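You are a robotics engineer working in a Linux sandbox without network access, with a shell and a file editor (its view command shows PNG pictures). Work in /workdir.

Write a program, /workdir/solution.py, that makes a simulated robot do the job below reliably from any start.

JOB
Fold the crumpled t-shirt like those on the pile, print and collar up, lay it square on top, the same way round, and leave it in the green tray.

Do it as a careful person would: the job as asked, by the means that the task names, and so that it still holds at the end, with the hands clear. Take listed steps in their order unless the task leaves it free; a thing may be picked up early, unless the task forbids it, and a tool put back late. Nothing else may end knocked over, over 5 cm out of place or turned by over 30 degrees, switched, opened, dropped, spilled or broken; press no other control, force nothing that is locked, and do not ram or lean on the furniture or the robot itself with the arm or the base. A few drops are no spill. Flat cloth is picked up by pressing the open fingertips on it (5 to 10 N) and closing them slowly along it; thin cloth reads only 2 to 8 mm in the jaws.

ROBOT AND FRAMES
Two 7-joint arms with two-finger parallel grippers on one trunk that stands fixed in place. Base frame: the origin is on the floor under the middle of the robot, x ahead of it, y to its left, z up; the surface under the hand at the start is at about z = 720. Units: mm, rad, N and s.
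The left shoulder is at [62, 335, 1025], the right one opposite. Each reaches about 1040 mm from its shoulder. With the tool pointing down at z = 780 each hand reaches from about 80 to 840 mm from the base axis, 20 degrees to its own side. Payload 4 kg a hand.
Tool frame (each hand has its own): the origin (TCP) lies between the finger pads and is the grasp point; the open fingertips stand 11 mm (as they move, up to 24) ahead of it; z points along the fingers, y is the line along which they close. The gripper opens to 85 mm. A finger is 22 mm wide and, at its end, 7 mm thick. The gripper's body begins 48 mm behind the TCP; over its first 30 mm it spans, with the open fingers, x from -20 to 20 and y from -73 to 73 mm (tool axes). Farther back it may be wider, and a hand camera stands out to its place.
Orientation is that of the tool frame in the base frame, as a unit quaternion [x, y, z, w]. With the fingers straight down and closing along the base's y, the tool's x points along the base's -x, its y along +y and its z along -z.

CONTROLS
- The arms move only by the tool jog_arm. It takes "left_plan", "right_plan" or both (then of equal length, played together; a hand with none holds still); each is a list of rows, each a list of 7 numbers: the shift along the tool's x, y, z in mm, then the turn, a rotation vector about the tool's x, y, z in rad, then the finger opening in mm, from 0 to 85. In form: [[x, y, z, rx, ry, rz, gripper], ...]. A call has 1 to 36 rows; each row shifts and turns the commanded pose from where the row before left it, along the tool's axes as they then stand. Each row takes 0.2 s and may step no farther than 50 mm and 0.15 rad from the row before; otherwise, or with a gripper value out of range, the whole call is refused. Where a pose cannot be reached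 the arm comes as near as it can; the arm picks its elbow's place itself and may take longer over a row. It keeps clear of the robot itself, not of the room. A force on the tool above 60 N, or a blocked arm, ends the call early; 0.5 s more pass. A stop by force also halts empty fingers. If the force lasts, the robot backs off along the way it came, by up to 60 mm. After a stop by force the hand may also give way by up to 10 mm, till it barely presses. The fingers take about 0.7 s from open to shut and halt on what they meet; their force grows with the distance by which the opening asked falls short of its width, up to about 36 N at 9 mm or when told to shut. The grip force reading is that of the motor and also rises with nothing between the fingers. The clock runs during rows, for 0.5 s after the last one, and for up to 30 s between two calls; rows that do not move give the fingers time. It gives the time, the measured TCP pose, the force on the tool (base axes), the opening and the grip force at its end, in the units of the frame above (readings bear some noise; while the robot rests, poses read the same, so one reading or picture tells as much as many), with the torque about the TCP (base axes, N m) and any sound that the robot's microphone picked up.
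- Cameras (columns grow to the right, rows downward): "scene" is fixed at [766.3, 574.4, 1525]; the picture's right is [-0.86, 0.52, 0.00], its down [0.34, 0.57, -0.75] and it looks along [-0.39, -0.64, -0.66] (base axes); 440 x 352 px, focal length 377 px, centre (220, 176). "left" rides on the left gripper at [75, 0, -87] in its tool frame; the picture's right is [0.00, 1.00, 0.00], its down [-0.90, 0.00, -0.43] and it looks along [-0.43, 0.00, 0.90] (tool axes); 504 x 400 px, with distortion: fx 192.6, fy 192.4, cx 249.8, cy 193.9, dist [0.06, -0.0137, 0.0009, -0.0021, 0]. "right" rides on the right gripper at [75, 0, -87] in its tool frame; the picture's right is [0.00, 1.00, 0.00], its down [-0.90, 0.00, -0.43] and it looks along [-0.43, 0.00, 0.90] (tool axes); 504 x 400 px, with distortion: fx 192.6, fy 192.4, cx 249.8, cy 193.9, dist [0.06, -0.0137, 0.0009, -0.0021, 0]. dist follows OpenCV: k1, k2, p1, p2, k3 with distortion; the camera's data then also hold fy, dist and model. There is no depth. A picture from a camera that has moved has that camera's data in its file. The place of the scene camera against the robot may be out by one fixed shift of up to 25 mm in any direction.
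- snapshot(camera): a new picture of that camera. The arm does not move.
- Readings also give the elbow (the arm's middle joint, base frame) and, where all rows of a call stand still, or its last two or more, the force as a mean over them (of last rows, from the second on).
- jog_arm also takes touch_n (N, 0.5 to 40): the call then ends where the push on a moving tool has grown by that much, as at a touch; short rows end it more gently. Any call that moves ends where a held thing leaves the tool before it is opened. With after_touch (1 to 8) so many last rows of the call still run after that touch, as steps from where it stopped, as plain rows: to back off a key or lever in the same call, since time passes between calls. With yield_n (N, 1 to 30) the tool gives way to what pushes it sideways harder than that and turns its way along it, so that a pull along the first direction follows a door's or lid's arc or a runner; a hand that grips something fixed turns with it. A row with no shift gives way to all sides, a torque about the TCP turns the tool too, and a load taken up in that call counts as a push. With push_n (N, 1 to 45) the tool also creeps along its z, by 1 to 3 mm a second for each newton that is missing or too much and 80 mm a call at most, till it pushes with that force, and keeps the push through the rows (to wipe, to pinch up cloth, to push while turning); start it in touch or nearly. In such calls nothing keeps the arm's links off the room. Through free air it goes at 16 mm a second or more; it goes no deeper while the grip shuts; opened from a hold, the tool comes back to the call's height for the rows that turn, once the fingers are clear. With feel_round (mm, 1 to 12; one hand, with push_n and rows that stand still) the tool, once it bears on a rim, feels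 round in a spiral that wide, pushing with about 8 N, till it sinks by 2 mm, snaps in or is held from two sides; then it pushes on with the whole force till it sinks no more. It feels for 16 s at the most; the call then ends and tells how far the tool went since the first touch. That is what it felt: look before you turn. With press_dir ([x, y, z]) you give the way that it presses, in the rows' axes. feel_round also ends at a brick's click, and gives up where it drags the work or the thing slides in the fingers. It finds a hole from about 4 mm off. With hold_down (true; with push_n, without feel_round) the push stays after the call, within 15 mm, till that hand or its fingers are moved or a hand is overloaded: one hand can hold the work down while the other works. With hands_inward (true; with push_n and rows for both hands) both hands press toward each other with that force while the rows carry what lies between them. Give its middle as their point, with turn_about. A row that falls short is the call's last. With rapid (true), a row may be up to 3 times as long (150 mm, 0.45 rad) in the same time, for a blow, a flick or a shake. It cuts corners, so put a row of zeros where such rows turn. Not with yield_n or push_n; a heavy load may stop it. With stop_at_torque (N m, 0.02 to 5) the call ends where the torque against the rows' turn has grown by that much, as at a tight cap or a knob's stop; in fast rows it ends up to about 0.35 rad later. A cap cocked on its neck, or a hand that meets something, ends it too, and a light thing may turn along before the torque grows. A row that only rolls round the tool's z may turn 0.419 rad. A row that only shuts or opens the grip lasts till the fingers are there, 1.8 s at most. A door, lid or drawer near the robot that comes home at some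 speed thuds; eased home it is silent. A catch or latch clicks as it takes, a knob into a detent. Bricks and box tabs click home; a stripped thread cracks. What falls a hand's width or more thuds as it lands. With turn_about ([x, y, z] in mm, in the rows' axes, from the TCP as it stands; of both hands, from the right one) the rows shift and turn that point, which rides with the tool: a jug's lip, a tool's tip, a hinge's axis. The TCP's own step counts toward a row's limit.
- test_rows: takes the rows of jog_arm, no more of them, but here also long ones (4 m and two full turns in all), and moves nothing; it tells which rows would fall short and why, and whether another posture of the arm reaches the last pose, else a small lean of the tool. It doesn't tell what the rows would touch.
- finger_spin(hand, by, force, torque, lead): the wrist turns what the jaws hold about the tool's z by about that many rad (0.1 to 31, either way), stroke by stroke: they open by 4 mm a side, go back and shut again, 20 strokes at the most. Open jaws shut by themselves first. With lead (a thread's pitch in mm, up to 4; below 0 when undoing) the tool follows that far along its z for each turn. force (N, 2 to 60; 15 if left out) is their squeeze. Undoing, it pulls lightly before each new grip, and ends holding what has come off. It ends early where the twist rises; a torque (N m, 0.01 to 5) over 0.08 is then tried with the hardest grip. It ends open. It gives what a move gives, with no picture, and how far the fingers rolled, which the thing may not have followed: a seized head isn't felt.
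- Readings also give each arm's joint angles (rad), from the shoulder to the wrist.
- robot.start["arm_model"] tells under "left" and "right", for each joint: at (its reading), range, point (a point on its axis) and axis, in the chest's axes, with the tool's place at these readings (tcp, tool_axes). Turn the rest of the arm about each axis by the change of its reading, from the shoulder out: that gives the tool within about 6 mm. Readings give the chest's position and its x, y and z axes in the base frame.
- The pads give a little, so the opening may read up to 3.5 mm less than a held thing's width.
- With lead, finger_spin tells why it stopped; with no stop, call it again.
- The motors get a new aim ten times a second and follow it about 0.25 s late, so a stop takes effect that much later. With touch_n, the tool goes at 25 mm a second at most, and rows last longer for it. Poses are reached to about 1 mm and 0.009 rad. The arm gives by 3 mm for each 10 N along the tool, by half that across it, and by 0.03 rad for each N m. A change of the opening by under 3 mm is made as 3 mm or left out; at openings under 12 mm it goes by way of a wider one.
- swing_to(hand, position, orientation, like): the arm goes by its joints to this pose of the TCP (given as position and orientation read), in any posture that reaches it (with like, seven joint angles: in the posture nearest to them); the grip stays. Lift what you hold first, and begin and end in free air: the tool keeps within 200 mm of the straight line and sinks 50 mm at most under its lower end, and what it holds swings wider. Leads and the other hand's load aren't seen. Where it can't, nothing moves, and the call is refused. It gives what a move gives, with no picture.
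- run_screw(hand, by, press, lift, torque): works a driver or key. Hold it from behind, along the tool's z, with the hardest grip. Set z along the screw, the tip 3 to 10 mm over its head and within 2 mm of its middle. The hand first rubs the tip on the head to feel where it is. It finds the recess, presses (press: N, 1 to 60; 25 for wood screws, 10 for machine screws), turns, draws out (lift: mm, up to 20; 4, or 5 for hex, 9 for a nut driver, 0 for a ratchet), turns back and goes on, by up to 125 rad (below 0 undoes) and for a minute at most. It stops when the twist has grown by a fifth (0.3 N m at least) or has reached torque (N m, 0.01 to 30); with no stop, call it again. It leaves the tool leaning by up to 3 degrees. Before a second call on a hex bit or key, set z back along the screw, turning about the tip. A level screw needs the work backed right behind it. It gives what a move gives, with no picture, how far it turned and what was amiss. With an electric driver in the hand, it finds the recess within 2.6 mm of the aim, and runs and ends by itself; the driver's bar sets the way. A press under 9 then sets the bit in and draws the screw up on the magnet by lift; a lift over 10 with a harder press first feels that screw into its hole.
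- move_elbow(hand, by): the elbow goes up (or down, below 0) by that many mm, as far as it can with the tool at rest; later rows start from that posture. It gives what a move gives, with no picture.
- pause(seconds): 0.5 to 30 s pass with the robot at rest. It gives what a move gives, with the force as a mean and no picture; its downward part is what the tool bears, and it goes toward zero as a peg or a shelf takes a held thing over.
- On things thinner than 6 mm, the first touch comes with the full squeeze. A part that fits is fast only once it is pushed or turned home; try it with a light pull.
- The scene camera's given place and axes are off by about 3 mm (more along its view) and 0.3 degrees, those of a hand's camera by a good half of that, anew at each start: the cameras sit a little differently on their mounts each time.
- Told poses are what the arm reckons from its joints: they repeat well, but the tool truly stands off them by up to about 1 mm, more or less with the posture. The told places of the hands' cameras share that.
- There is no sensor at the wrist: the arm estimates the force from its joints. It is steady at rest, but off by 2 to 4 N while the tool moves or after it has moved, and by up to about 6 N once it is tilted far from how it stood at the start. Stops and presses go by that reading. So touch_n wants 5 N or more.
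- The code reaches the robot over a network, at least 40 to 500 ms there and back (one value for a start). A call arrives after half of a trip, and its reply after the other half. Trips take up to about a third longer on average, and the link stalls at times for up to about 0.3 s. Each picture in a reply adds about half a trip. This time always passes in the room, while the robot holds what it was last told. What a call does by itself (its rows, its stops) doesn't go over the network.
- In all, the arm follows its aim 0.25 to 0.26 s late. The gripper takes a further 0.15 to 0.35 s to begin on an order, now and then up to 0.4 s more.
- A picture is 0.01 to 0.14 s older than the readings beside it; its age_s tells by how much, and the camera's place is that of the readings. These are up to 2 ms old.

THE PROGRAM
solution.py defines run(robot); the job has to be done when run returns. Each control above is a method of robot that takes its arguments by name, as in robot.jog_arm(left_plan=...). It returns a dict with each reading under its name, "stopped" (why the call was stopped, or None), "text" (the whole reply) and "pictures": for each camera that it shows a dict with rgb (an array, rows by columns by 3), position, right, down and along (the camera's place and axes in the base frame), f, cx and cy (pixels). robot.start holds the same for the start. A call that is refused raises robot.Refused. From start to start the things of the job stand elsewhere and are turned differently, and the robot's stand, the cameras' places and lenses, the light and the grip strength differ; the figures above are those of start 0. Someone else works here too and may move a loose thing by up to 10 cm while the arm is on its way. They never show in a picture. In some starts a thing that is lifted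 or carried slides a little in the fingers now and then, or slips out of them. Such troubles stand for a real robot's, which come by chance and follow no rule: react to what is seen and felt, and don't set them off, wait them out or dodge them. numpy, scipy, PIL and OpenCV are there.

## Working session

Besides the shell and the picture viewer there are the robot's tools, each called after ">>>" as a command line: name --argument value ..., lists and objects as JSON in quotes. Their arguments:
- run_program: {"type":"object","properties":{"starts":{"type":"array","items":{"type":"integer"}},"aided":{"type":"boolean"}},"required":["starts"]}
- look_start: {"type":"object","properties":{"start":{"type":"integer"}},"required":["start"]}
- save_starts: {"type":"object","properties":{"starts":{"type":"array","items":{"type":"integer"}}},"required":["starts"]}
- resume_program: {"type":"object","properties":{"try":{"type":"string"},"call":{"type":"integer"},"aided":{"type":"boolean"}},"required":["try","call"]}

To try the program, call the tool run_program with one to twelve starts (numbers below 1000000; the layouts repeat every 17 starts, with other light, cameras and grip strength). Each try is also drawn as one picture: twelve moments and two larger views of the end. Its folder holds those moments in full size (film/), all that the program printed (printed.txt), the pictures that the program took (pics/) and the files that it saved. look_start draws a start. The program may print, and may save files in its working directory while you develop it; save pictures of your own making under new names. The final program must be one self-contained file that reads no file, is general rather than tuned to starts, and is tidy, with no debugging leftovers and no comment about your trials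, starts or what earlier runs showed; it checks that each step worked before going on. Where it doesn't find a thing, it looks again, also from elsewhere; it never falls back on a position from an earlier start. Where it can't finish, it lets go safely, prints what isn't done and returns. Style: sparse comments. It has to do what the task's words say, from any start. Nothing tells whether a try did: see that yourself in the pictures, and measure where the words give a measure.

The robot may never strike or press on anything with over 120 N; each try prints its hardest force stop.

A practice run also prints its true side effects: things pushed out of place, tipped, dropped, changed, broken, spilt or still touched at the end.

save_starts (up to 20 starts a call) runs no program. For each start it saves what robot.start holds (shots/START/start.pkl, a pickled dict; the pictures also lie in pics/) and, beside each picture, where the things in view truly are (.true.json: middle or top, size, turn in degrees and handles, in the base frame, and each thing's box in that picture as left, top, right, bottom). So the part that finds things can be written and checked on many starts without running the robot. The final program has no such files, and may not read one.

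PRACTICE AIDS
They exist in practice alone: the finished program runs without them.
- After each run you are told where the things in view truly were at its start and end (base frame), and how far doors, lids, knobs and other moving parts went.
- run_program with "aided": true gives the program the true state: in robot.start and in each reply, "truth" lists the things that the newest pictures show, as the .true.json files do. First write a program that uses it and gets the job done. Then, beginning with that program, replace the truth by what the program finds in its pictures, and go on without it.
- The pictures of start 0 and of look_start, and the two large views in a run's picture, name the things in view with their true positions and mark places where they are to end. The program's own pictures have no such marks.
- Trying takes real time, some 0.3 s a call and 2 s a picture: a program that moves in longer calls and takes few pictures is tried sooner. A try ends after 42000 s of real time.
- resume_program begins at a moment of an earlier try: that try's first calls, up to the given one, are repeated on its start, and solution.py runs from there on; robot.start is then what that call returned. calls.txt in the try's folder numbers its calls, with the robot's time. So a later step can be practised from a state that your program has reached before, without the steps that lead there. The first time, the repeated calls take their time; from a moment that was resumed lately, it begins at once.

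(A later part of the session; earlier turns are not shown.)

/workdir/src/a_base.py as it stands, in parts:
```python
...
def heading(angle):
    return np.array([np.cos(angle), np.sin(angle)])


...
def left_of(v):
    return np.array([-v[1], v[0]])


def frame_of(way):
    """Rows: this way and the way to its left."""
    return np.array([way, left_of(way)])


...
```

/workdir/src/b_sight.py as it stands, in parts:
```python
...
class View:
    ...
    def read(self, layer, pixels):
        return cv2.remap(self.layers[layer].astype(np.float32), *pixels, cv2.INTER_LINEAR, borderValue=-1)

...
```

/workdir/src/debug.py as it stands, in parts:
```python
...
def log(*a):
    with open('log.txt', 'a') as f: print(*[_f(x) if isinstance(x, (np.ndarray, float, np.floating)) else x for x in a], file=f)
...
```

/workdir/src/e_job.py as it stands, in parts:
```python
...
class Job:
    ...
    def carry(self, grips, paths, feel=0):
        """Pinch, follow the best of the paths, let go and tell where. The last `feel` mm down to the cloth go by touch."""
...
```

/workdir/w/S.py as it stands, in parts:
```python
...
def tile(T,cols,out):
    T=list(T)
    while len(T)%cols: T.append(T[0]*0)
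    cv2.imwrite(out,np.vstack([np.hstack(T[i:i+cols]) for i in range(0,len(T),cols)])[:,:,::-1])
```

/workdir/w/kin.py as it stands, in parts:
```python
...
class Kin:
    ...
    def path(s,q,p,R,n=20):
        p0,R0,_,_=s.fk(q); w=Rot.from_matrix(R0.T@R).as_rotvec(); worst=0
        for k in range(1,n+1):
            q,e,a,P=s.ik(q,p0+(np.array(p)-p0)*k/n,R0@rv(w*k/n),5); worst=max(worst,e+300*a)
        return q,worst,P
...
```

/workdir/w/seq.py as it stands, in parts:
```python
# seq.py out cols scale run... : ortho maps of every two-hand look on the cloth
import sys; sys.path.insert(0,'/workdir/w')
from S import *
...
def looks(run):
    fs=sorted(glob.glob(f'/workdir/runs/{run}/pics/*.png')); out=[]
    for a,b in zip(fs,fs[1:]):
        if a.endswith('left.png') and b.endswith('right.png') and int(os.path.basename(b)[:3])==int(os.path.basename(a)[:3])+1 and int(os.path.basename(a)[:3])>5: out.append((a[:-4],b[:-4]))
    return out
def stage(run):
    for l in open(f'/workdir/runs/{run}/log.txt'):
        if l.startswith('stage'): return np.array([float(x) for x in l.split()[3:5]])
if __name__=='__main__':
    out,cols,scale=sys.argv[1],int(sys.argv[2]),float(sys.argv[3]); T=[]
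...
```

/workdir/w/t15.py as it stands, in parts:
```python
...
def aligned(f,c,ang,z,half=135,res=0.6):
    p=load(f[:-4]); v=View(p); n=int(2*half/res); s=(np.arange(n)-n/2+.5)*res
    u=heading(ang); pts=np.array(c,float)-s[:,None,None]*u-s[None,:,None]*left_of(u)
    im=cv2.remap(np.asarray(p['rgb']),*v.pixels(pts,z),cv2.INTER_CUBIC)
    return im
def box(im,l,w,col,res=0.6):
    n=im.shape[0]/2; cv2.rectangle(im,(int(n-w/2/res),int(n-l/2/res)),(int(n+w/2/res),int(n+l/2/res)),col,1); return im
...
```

```bash
cd /workdir; ls runs/012_start102 runs/012_start102/pics | head -80 | tr '\n' ' '; cat > w/sum.sh <<'EOF'
for d in "$@"; do echo "=== $d"; grep -E '^(MOVE|SHIRT|BUNDLE|TOP|HEAP|TROUBLE|HALTED|SWING|FOLDED|taken)' $d/log.txt | awk '/^SHIRT/{printf "[%s fl%s wr%s a%d %s] ",$2,$7,$9,$11/1000,($13=="None"?"-":"+");next} /^MOVE/{printf "%s ",$2;next} /^(HALTED|SWING)/{printf "%s ",$1;next} /^taken/{printf "\n t %s %s L %s %s ",$2,$3,$5,$6; next} /^FOLDED/{$1=""; printf "%s",$0; next} {print ""; printf "%s ",$0}' ; echo; done
EOF
bash w/sum.sh runs/012_* | cut -c1-700
```

```text
runs/012_start102: calls.txt film film.png log.txt pics printed.txt solution.py  runs/012_start102/pics: 000_left.json 000_left.png 000_right.json 000_right.png 000_scene.json 000_scene.png 002_left.json 002_left.png 003_right.json 003_right.png 006_right.json 006_right.png 008_right.json 008_right.png 010_left.json 010_left.png 013_left.json 013_left.png 025_left.json 025_left.png 027_left.json 027_left.png 029_left.json 029_left.png 032_left.json 032_left.png 041_scene.json 041_scene.png 044_left.json 044_left.png 045_right.json 045_right.png 053_scene.json 053_scene.png 056_left.json 056_left.png 058_right.json 058_right.png 066_scene.json 066_scene.png 070_left.json 070_left.png 071_right.json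 071_right.png 077_scene.json 077_scene.png 080_left.json 080_left.png 081_right.json 081_right.png 087_scene.json 087_scene.png 090_left.json 090_left.png 091_right.json 091_right.png 102_scene.json 102_scene.png 105_left.json 105_left.png 106_right.json 106_right.png 109_right.json 109_right.png 111_right.json 111_right.png 113_right.json 113_right.png 115_right.json 115_right.png === runs/012_start102
tip [0.38 fl198 wr24 a53 -] ends [0.67 fl107 wr26 a91 -] hem [0.89 fl15 wr2.42 a117 -] 
 t -2.00 6.00 L 82 82  86 87 87 87 87 88 86 85 84 | 141 142 145 146 147 187 191 180 158
 t -2.00 6.00 L 80 81  85 87 87 86 87 86 87 86 84 | 83 80 80 80 79 79 78 79 86
BUNDLE 472 106 1.63 184 174 3.30 -1.91 
BUNDLE 473 106 1.63 186 175 3.54 -0.81 
TOP 794 774 798 -6.07 3.96 182 173 -4.55 5.76 0.03 
=== runs/012_start103
tip [0.33 fl211 wr26 a45 -] ends [0.70 fl110 wr28 a91 -] hem [0.88 fl10 wr3.21 a114 -] 
 t -2.00 6.00 L 83 83  85 84 83 83 82 80 80 82 82 | 139 140 141 142 145 168 184 174 144
 t -2.00 6.00 L 82 84  85 84 83 83 82 81 80 83 82 | 81 85 85 83 79 76 77 79 78
BUNDLE 466 126 1.57 184 172 7.67 -1.96 
BUNDLE 466 126 1.57 184 172 7.72 -2.10 
TOP 794 784 798 1.21 -6.16 181 170 7.58 -4.51 0.08 
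=== runs/012_start105
tip [0.55 fl232 wr145 a58 +] shoulders [0.81 fl13 wr15 a112 -] hem [0.84 fl12 wr3.48 a111 -] 
 t -2.00 25 L 86 86  77 81 81 82 82 80 80 82 78 | 145 145 145 142 142 151 163 172 155
 t -2.00 6.00 L 89 89  77 81 81 82 82 80 80 82 77 | 93 93 93 94 94 94 90 90 86
BUNDLE 456 -159 -1.57 194 176 -8.97 6.96 
BUNDLE 456 -159 -1.57 194 176 -9 6.95 
TOP 798 776 802 -2.39 2.93 187 184 -12 10 -0.02 
TROUBLE the shirt does not lie neatly on the pile 
=== runs/012_start106
tip [0.36 fl221 wr21 a45 -] ends [0.69 fl117 wr49 a90 -] hem [0.89 fl18 wr2.35 a118 -] 
 t -2.00 6.00 L 84 84  89 89 89 90 91 91 89 89 89 | 145 144 145 145 146 178 184 177 157
 t -2.00 6.00 L 81 81  88 89 90 91 89 91 89 89 89 | 73 75 76 76 77 77 77 79 79
BUNDLE 451 145 1.57 186 170 11 1.26 
BUNDLE 451 145 1.57 186 170 11 1.80 
TOP 794 780 796 -3.79 6.40 184 176 7.22 5.34 -0.02 
=== runs/012_start107
tip [0.42 fl251 wr30 a52 -] ends [0.83 fl174 wr118 a88 +] shoulders [0.76 fl14 wr15 a108 -] hem HALTED HALTED [0.91 fl14 wr3.68 a115 -] 
 t -2.00 6.00 L 84 84  83 81 80 79 79 79 79 80 79 | 141 142 144 144 145 179 196 192 154
 t -2.00 6.00 L 85 86  82 80 79 79 79 80 80 81 78 | 89 89 87 87 88 87 86 87 84
BUNDLE 528 14 1.40 185 172 5.43 -1.09 
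BUNDLE 529 13 1.39 186 170 6.01 0.14 
TOP 792 772 796 -4.48 6.50 181 171 -0.89 1.84 0.03 
=== runs/012_start109
tip [0.40 fl275 wr55 a47 -] ends [0.77 fl179 wr43 a86 +] shoulders [0.80 fl16 wr5.19 a108 -] hem [0.87 fl12 wr2.51 a114 -] 
 t -2.00 41 L 83 83  80 80 81 81 78 75 72 70 69 | 140 142 144 145 146 169 195 185 144
 t -2.00 6.00 L 84 89  80 80 81 81 80 76 72 69 70 | 84 86 87 88 87 84 83 85 85
BUNDLE 540 203 1.77 177 169 11 2.30 
BUNDLE 540 203 1.76 177 169 11 3.46 
TOP 794 784 802 -3.38 2.61 180 172 5.07 -2.81 0.04 
=== runs/012_start110
tip [0.30 fl130 wr33 a48 -] ends [0.26 fl193 wr36 a44 -] sleeves [0.27 fl233 wr24 a44 -] ends [0.77 fl183 wr85 a84 +] shoulders [0.78 fl14 wr12 a112 -] hem [0.84 fl12 wr2.56 a113 -] 
 t -2.00 6.00 L 84 84  90 91 92 93 93 92 93 94 93 | 142 139 138 139 142 164 173 177 158
 t -2.00 6.00 L 80 78  90 91 93 94 93 93 93 94 93 | 64 67 68 69 68 67 67 67 67
TROUBLE no print shows on the folded shirt [0.51 fl236 wr138 a30 -] tip 
TROUBLE a move was stopped in row 11 (left hand): the held thing left the tool; the commanded pose is now the measured one [0.33 fl292 wr45 a17 -] tip [0.42 fl279 wr57 a38 -] ends [0.55 fl151 wr38 a71 -] tip [0.34 fl201 wr39 a40 +] ends [0.57 fl231 wr142 a66 -] shoulders [0.55 fl67 wr14 a100 -] shoulders 
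TROUBLE the shirt does not come to lie flat 
=== runs/012_start111
tip [0.35 fl173 wr33 a51 -] ends [0.79 fl173 wr106 a88 +] shoulders [0.74 fl15 wr10 a107 -] hem [0.85 fl15 wr10 a112 -] shoulders HALTED HALTED [0.87 fl10 wr3.98 a113 -] 
 t -2.00 6.00 L 82 82  86 95 98 99 100 100 100 99 97 | 142 143 142 141 140 186 212 214 151
 t -2.00 6.00 L 78 73  87 95 98 99 100 100 101 101 97 | 76 75 74 72 70 70 70 71 70
TROUBLE the second side fold is crooked [0.48 fl123 wr23 a64 -] ends [0.52 fl197 wr144 a53 -] tip [0.45 fl243 wr180 a47 -] ends [0.48 fl165 wr25 a70 -] tip [0.38 fl207 wr19 a43 -] ends [0.39 fl172 wr131 a44 -] tip [0.37 fl199 wr20 a45 -] ends [0.40 fl275 wr148 a44 -] tip [0.34 fl247 wr63 a46 -] ends [0.49 fl244 wr151 a57 -] tip [0.39 fl245 wr66 a43 -] ends [0.54 fl237 wr157 a61 -] tip 
TROUBLE the shirt does not come to lie flat 
=== runs/012_start113
tip [0.46 fl191 wr53 a59 -] ends [0.69 fl91 wr31 a97 -] hem [0.88 fl19 wr2.54 a118 -] 
 t -2.00 6.00 L 85 85  78 80 81 82 81 81 81 84 86 | 144 145 146 146 147 177 192 172 143
 t -2.00 6.00 L 88 85  80 81 81 82 81 81 83 84 88 | 88 88 88 89 87 86 88 90 88
BUNDLE 456 103 1.57 186 176 1.83 -4.70 
BUNDLE 456 103 1.58 186 176 2.59 -4.13 
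TOP 790 774 796 -5.54 6.64 185 191 -5.44 -2.12 0.01 
=== runs/012_start115
tip [0.39 fl175 wr38 a48 -] ends [0.55 fl205 wr153 a74 -] shoulders [0.87 fl8.96 wr3.08 a115 -] 
 t 17 41 L 84 84  90 87 83 80 81 78 72 71 64 | 144 144 145 144 143 161 175 166 136
 t -2.00 6.00 L 81 92  90 88 83 80 81 79 72 71 64 | 76 80 83 86 86 86 87 88 88
BUNDLE 635 158 1.53 190 176 12 -11 
BUNDLE 635 158 1.53 190 176 13 -11 
TOP 794 774 796 -8.16 -16 182 184 3.43 -18 -0.01 
TROUBLE the shirt does not lie neatly on the pile 
=== runs/012_start117
tip [0.38 fl282 wr163 a48 -] ends [0.58 fl207 wr133 a73 -] shoulders [0.85 fl9 wr4.23 a112 -] 
 t 17 6.00 L 83 83  83 90 94 94 93 92 100 101 101 | 141 143 143 143 144 170 179 168 150
 t -2.00 6.00 L 81 73  83 89 94 94 92 94 101 102 101 | 82 81 79 77 75 74 73 73 72
TROUBLE the second side fold is crooked [0.47 fl124 wr31 a64 -] ends 
TROUBLE the shirt slipped from the fingers [0.42 fl133 wr45 a68 -] ends [0.55 fl223 wr144 a67 +] shoulders [0.65 fl34 wr20 a105 -] hem [0.85 fl8.99 wr3.91 a113 -] 
 t 17 6.00 L 83 83  75 91 100 101 99 103 104 103 98 | 142 141 141 139 139 160 192 181 149
 t -2.00 6.00 L 83 73  73 92 100 103 103 105 104 104 100 | 77 77 78 77 73 73 71 72 68
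TROUBLE the second side fold is crooked [0.49 fl119 wr35 a65 -] ends [0.42 fl147 wr167 a68 -] tip [0.35 fl193 wr21 a53 -] ends [0.43 fl252 wr143 a49 -] hem [0.88 fl16 wr22 a107 +] shoulders [0.47 fl84 wr23 a90 -] ends 
TROUBLE the shirt does not come to lie flat 
=== runs/012_start118
tip [0.41 fl245 wr73 a48 -] ends [0.83 fl179 wr114 a86 +] shoulders [0.71 fl23 wr7.64 a104 -] hem [0.81 fl13 wr2.13 a111 -] 
 t -2.00 6.00 L 86 86  80 80 80 79 79 78 78 79 77 | 137 139 140 141 143 187 205 188 125
 t -2.00 6.00 L 88 90  81 80 80 79 79 78 79 79 77 | 85 88 88 89 88 88 86 87 87
BUNDLE 492 126 1.57 184 180 10 -5.89 
BUNDLE 493 126 1.57 184 179 10 -5.18 
TOP 788 772 790 -1.94 7.26 181 189 3.22 -3.69 0.02 
TROUBLE the shirt does not lie neatly on the pile 
```

```bash
cd /workdir && cat > w/t23.py <<'EOF'
# bundle before the transfer, pile before, pile after (2 views), aligned collar up; true pile rectangle in red
import sys; sys.path.insert(0,'/workdir/w')
from seq import *
from t15 import aligned, box
def pics(run):
    L=open(f'/workdir/runs/{run}/log.txt').read().split('\n')
    fs=[f for f in sorted(glob.glob(f'/workdir/runs/{run}/pics/*.png')) if '/000_' not in f]
    return L,fs
def upto(L,k): return sum(l.startswith('  pic') for l in L[:k])
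if __name__=='__main__':
  T=[]
  for run in sys.argv[2:]:
    L,fs=pics(run)
    for k in [i for i,l in enumerate(L) if l.startswith('STACKED')]:
        ip=[i for i,l in enumerate(L[:k]) if l.startswith('pile')][-1]; P=L[ip].split(); ib=[i for i,l in enumerate(L[:k]) if l.startswith('BUNDLE')][-1]; B=L[ib].split()
        c=np.array(P[1:3],float); a=float(P[3]); n=upto(L,k)
        for f,cc,aa,z in ((fs[upto(L,ib)],np.array(B[1:3],float),float(B[3]),738),(fs[upto(L,ip)-1],c,a,762),(fs[n],c,a,780),(fs[n+1],c,a,780)):
            im=box(aligned(f,cc,aa,z,135,0.7),199,180,(255,0,0),0.7); cv2.putText(im,run+' '+os.path.basename(f),(3,14),0,.45,(255,255,255)); T.append(im)
  tile(T,4,sys.argv[1])
EOF
python3 w/t23.py w/a.png 012_start102 012_start103 012_start105; python3 w/t23.py w/b.png 012_start106 012_start107 012_start109;  python3 w/t23.py w/c.png 012_start113 012_start115 012_start118; python3 w/t21.py runs/012_*; grep -h "CHECK the shirt does not lie" runs/012_*/log.txt
```

```text
tart102 table ( -88, -80) (  86, -81) (  85,  91) ( -88,  88) | pile ( -97, -87) (  89, -80) (  87,  83) ( -97,  83) z 778 766 766 782 | neck (  69,   8) top 800.0 | -6.07 3.96 182 173 -4.55 5.76 0.03 | mypile (   0,  -3)
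tart103 table ( -85, -83) (  90, -83) (  80,  84) ( -89,  81) | pile ( -84, -91) (  96, -88) (  80,  86) ( -92,  69) z 770 765 776 779 | neck (  85,   1) top 801.0 | 1.21 -6.16 181 170 7.58 -4.51 0.08 | mypile (  -2,  -5)
tart105 table ( -96, -88) (  97, -84) (  88,  90) ( -96,  90) | pile ( -93, -91) (  97, -88) (  89,  95) (-101,  87) z 777 756 764 788 | neck (  67,  -1) top 798.0 | -2.39 2.93 187 184 -12 10 -0.02 | mypile (  -2,   1)
tart106 table ( -87, -76) (  83, -81) (  80,  83) ( -93,  86) | pile ( -93, -78) (  80, -90) (  75,  91) ( -97,  82) z 792 763 782 782 | neck (  85,  -1) top 795.0 | -3.79 6.40 184 176 7.22 5.34 -0.02 | mypile (   0,  -3)
tart107 table ( -90, -85) (  86, -88) (  84,  84) ( -94,  86) | pile ( -92, -87) (  90, -86) (  87,  87) ( -97,  86) z 774 766 767 784 | neck (  76,  12) top 799.0 | -4.48 6.50 181 171 -0.89 1.84 0.03 | mypile (   0,   0)
tart109 table ( -89, -85) (  84, -84) (  85,  81) ( -85,  87) | pile ( -92, -88) (  86, -87) (  75,  86) ( -93,  78) z 780 766 791 781 | neck (  86,  -5) top 803.0 | -3.38 2.61 180 172 5.07 -2.81 0.04 | mypile (   2,  -0)
tart113 table ( -92, -83) (  91, -80) (  90,  89) ( -85,  90) | pile ( -97, -86) (  91, -85) (  84,  92) ( -97,  85) z 783 774 762 787 | neck (  75,   3) top 797.0 | -5.54 6.64 185 191 -5.44 -2.12 0.01 | mypile (  -1,  -1)
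tart115 table ( -92, -87) (  80, -86) (  88,  83) ( -91,  82) | pile (-101, -96) (  76,-112) (  78,  72) ( -98,  73) z 775 754 777 784 | neck (  85, -36) top 798.0 | -8.16 -16 182 184 3.43 -18 -0.01 | mypile (  -1,  -5)
tart118 table ( -93, -89) (  86, -89) (  84,  87) ( -88,  90) | pile ( -91, -92) (  94, -86) (  89,  85) ( -95,  79) z 781 776 778 774 | neck (  80,  -3) top 807.0 | -1.94 7.26 181 189 3.22 -3.69 0.02 | mypile (  -1,   0)
CHECK the shirt does not lie neatly on the pile 24 24 7.99 20 13 20 0.03 0.14
CHECK the shirt does not lie neatly on the pile 14 24 8.76 20 4.67 20 0.08 0.14
CHECK the shirt does not lie neatly on the pile 26 24 10 20 22 20 0.02 0.14
CHECK the shirt does not lie neatly on the pile 16 24 11 20 5.16 20 0.02 0.14
CHECK the shirt does not lie neatly on the pile 24 24 10 20 7.99 20 0.03 0.14
CHECK the shirt does not lie neatly on the pile 18 24 7.91 20 4.60 20 0.04 0.14
CHECK the shirt does not lie neatly on the pile 22 24 19 20 14 20 0.01 0.14
CHECK the shirt does not lie neatly on the pile 22 24 26 20 17 20 0.01 0.14
CHECK the shirt does not lie neatly on the pile 18 24 23 20 6.00 20 0.02 0.14
```

View /workdir/w/a.png

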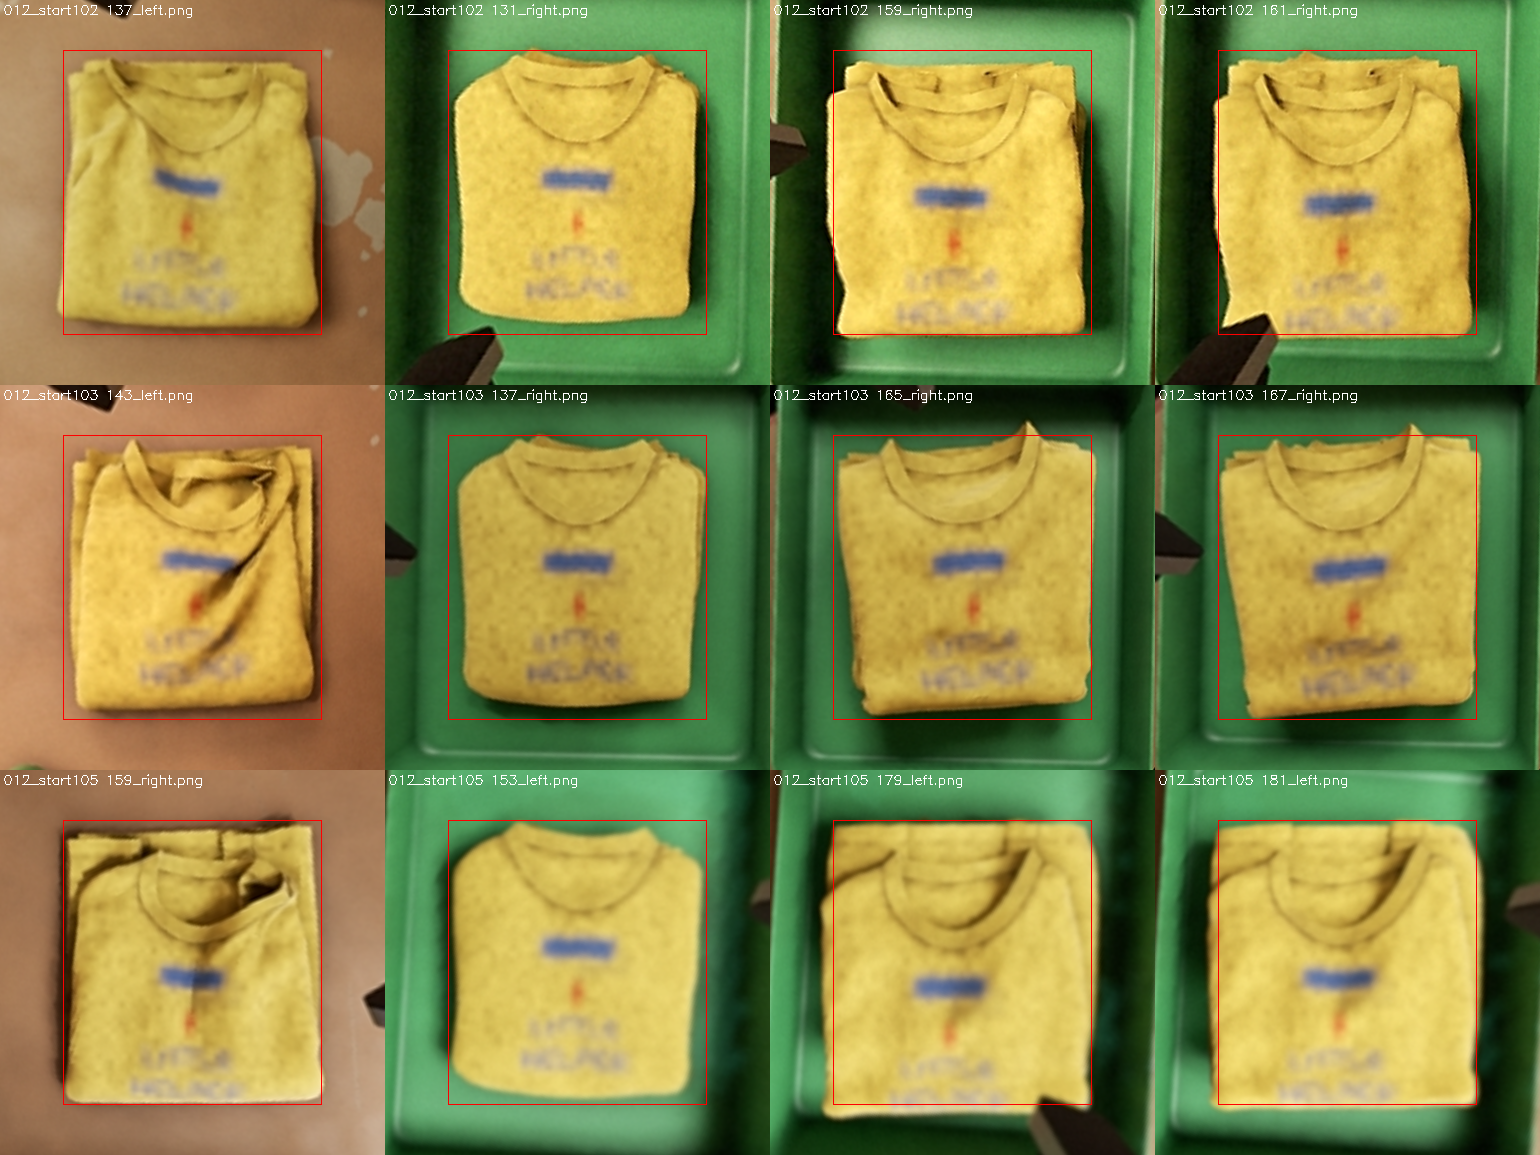

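View /workdir/w/c.png

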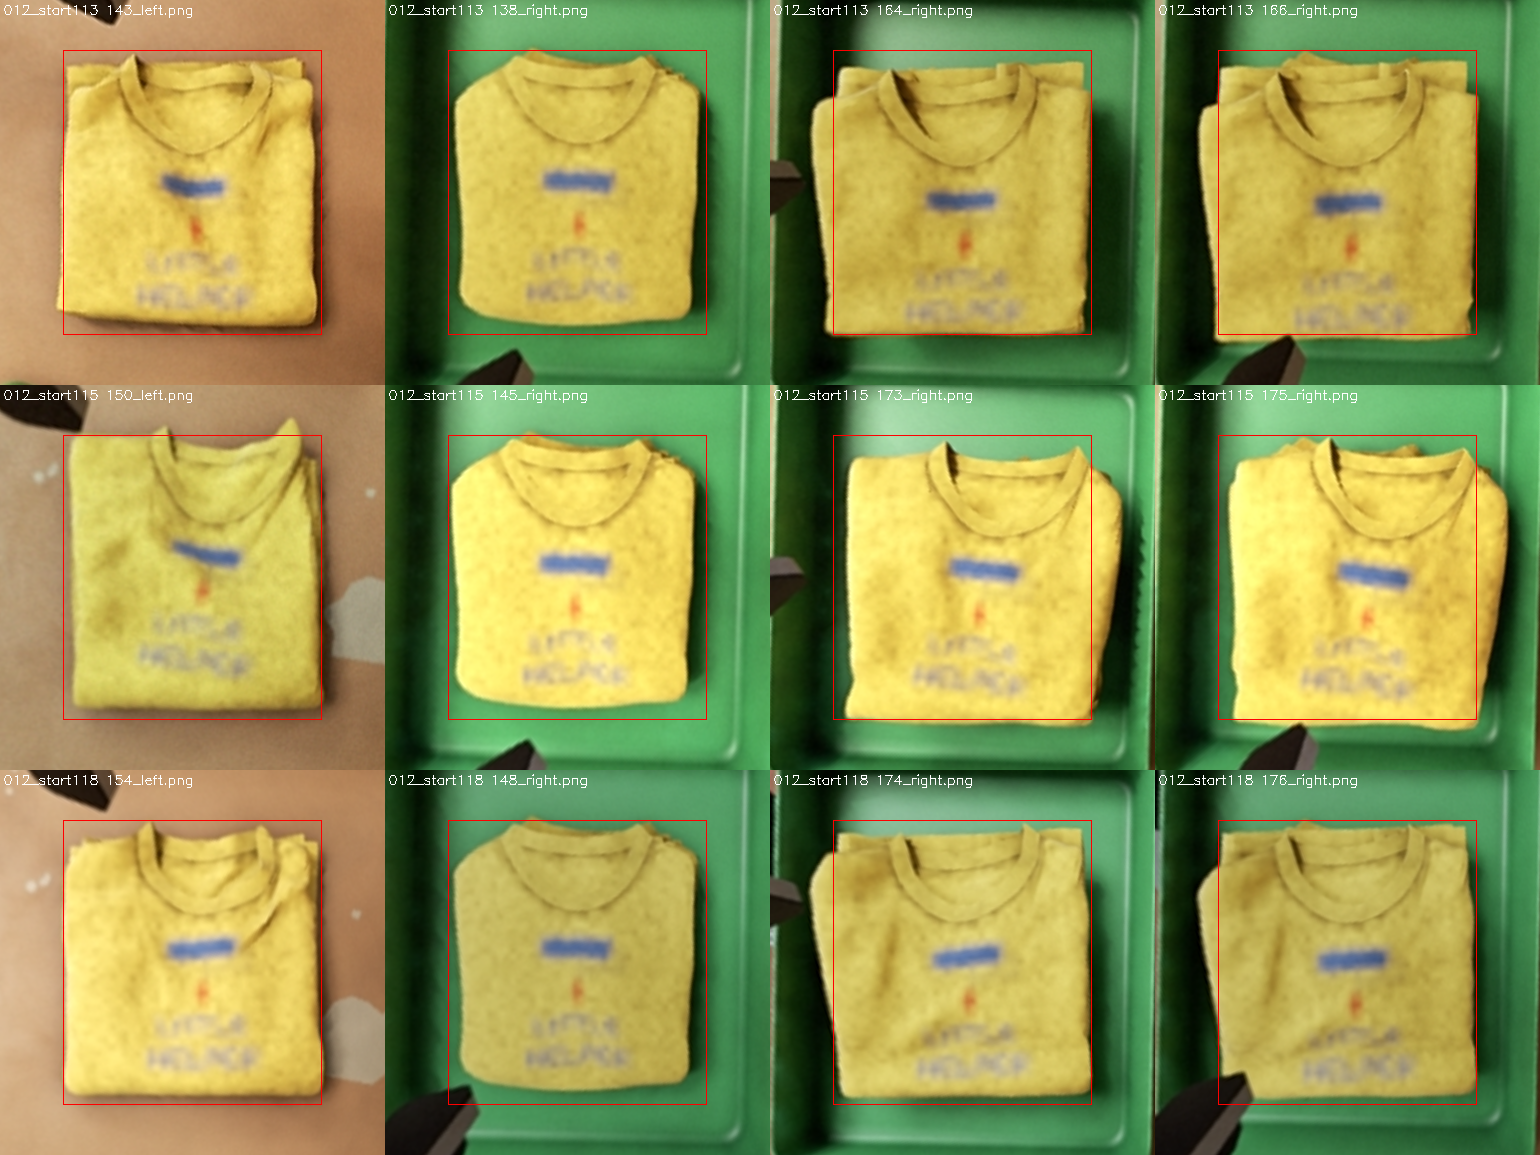

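```bash
cd /workdir && cat > w/t24.py <<'EOF'
# fold stages, shirt aligned collar up, with pinches and goals
import sys; sys.path.insert(0,'/workdir/w')
from t23 import *
def both(fs,n,c,a,z,half=250,res=1.3):
    ims=[aligned(f,c,a,z,half,res).astype(float) for f in fs[n-2:n]]
    return ((ims[0]+ims[1])/2).astype('u1').copy()
def px(p,c,a,half=250,res=1.3):
    q=(np.array(p)-c)@frame_of(heading(a)).T; return int((half-q[1])/res),int((half-q[0])/res)
def stages(run):
    L,fs=pics(run)
    for k in [i for i,l in enumerate(L) if l.startswith('SHIRT') and not L[i+1].startswith(('ends','MOVE'))]:
        S_=L[k].split(); c=np.array(S_[2:4],float); a=float(S_[4]); ims=[both(fs,upto(L,k),c,a,724)]; lab=[run[4:]]
        j=k+1; carry=None
        while j<len(L) and len(ims)<4:
            l=L[j]
            if l.startswith('carry'): carry=l
            if l.startswith('carried'):
                v=np.array(carry.split(']')[1].split()[1:],float).reshape(2,7)
                for p in v:
                    if p[2]==720: cv2.line(ims[-1],px(p[:2],c,a),px(p[:2]+18*left_of(heading(p[3])),c,a),(255,0,0),1); cv2.line(ims[-1],px(p[:2],c,a),px(p[:2]-18*left_of(heading(p[3])),c,a),(255,0,0),1); cv2.circle(ims[-1],px(p[:2],c,a),3,(255,0,0))
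            if l.startswith(('FOLDED','BUNDLE','TROUBLE no print')): ims.append(both(fs,upto(L,j),c,a,724 if l[0]=='F' else 738))
            if l.startswith('TROUBLE'): break
            j+=1
        for im in ims:
            for y in (-84,84): cv2.line(im,px(c+np.array([220,y])@frame_of(heading(a)),c,a),px(c+np.array([-220,y])@frame_of(heading(a)),c,a),(0,0,255),1)
        cv2.putText(ims[0],run[4:]+' a%.2f'%a,(3,14),0,.45,(255,255,255))
        yield ims+[ims[0]*0]*(4-len(ims))
if __name__=='__main__':
    tile([im for run in sys.argv[2:] for ims in stages(run) for im in ims],4,sys.argv[1])
EOF
python3 w/t24.py w/a.png 012_start110 012_start111 012_start117; python3 w/t24.py w/b.png 012_start105 012_start109 012_start115 012_start118
```

```text
(no output)
```

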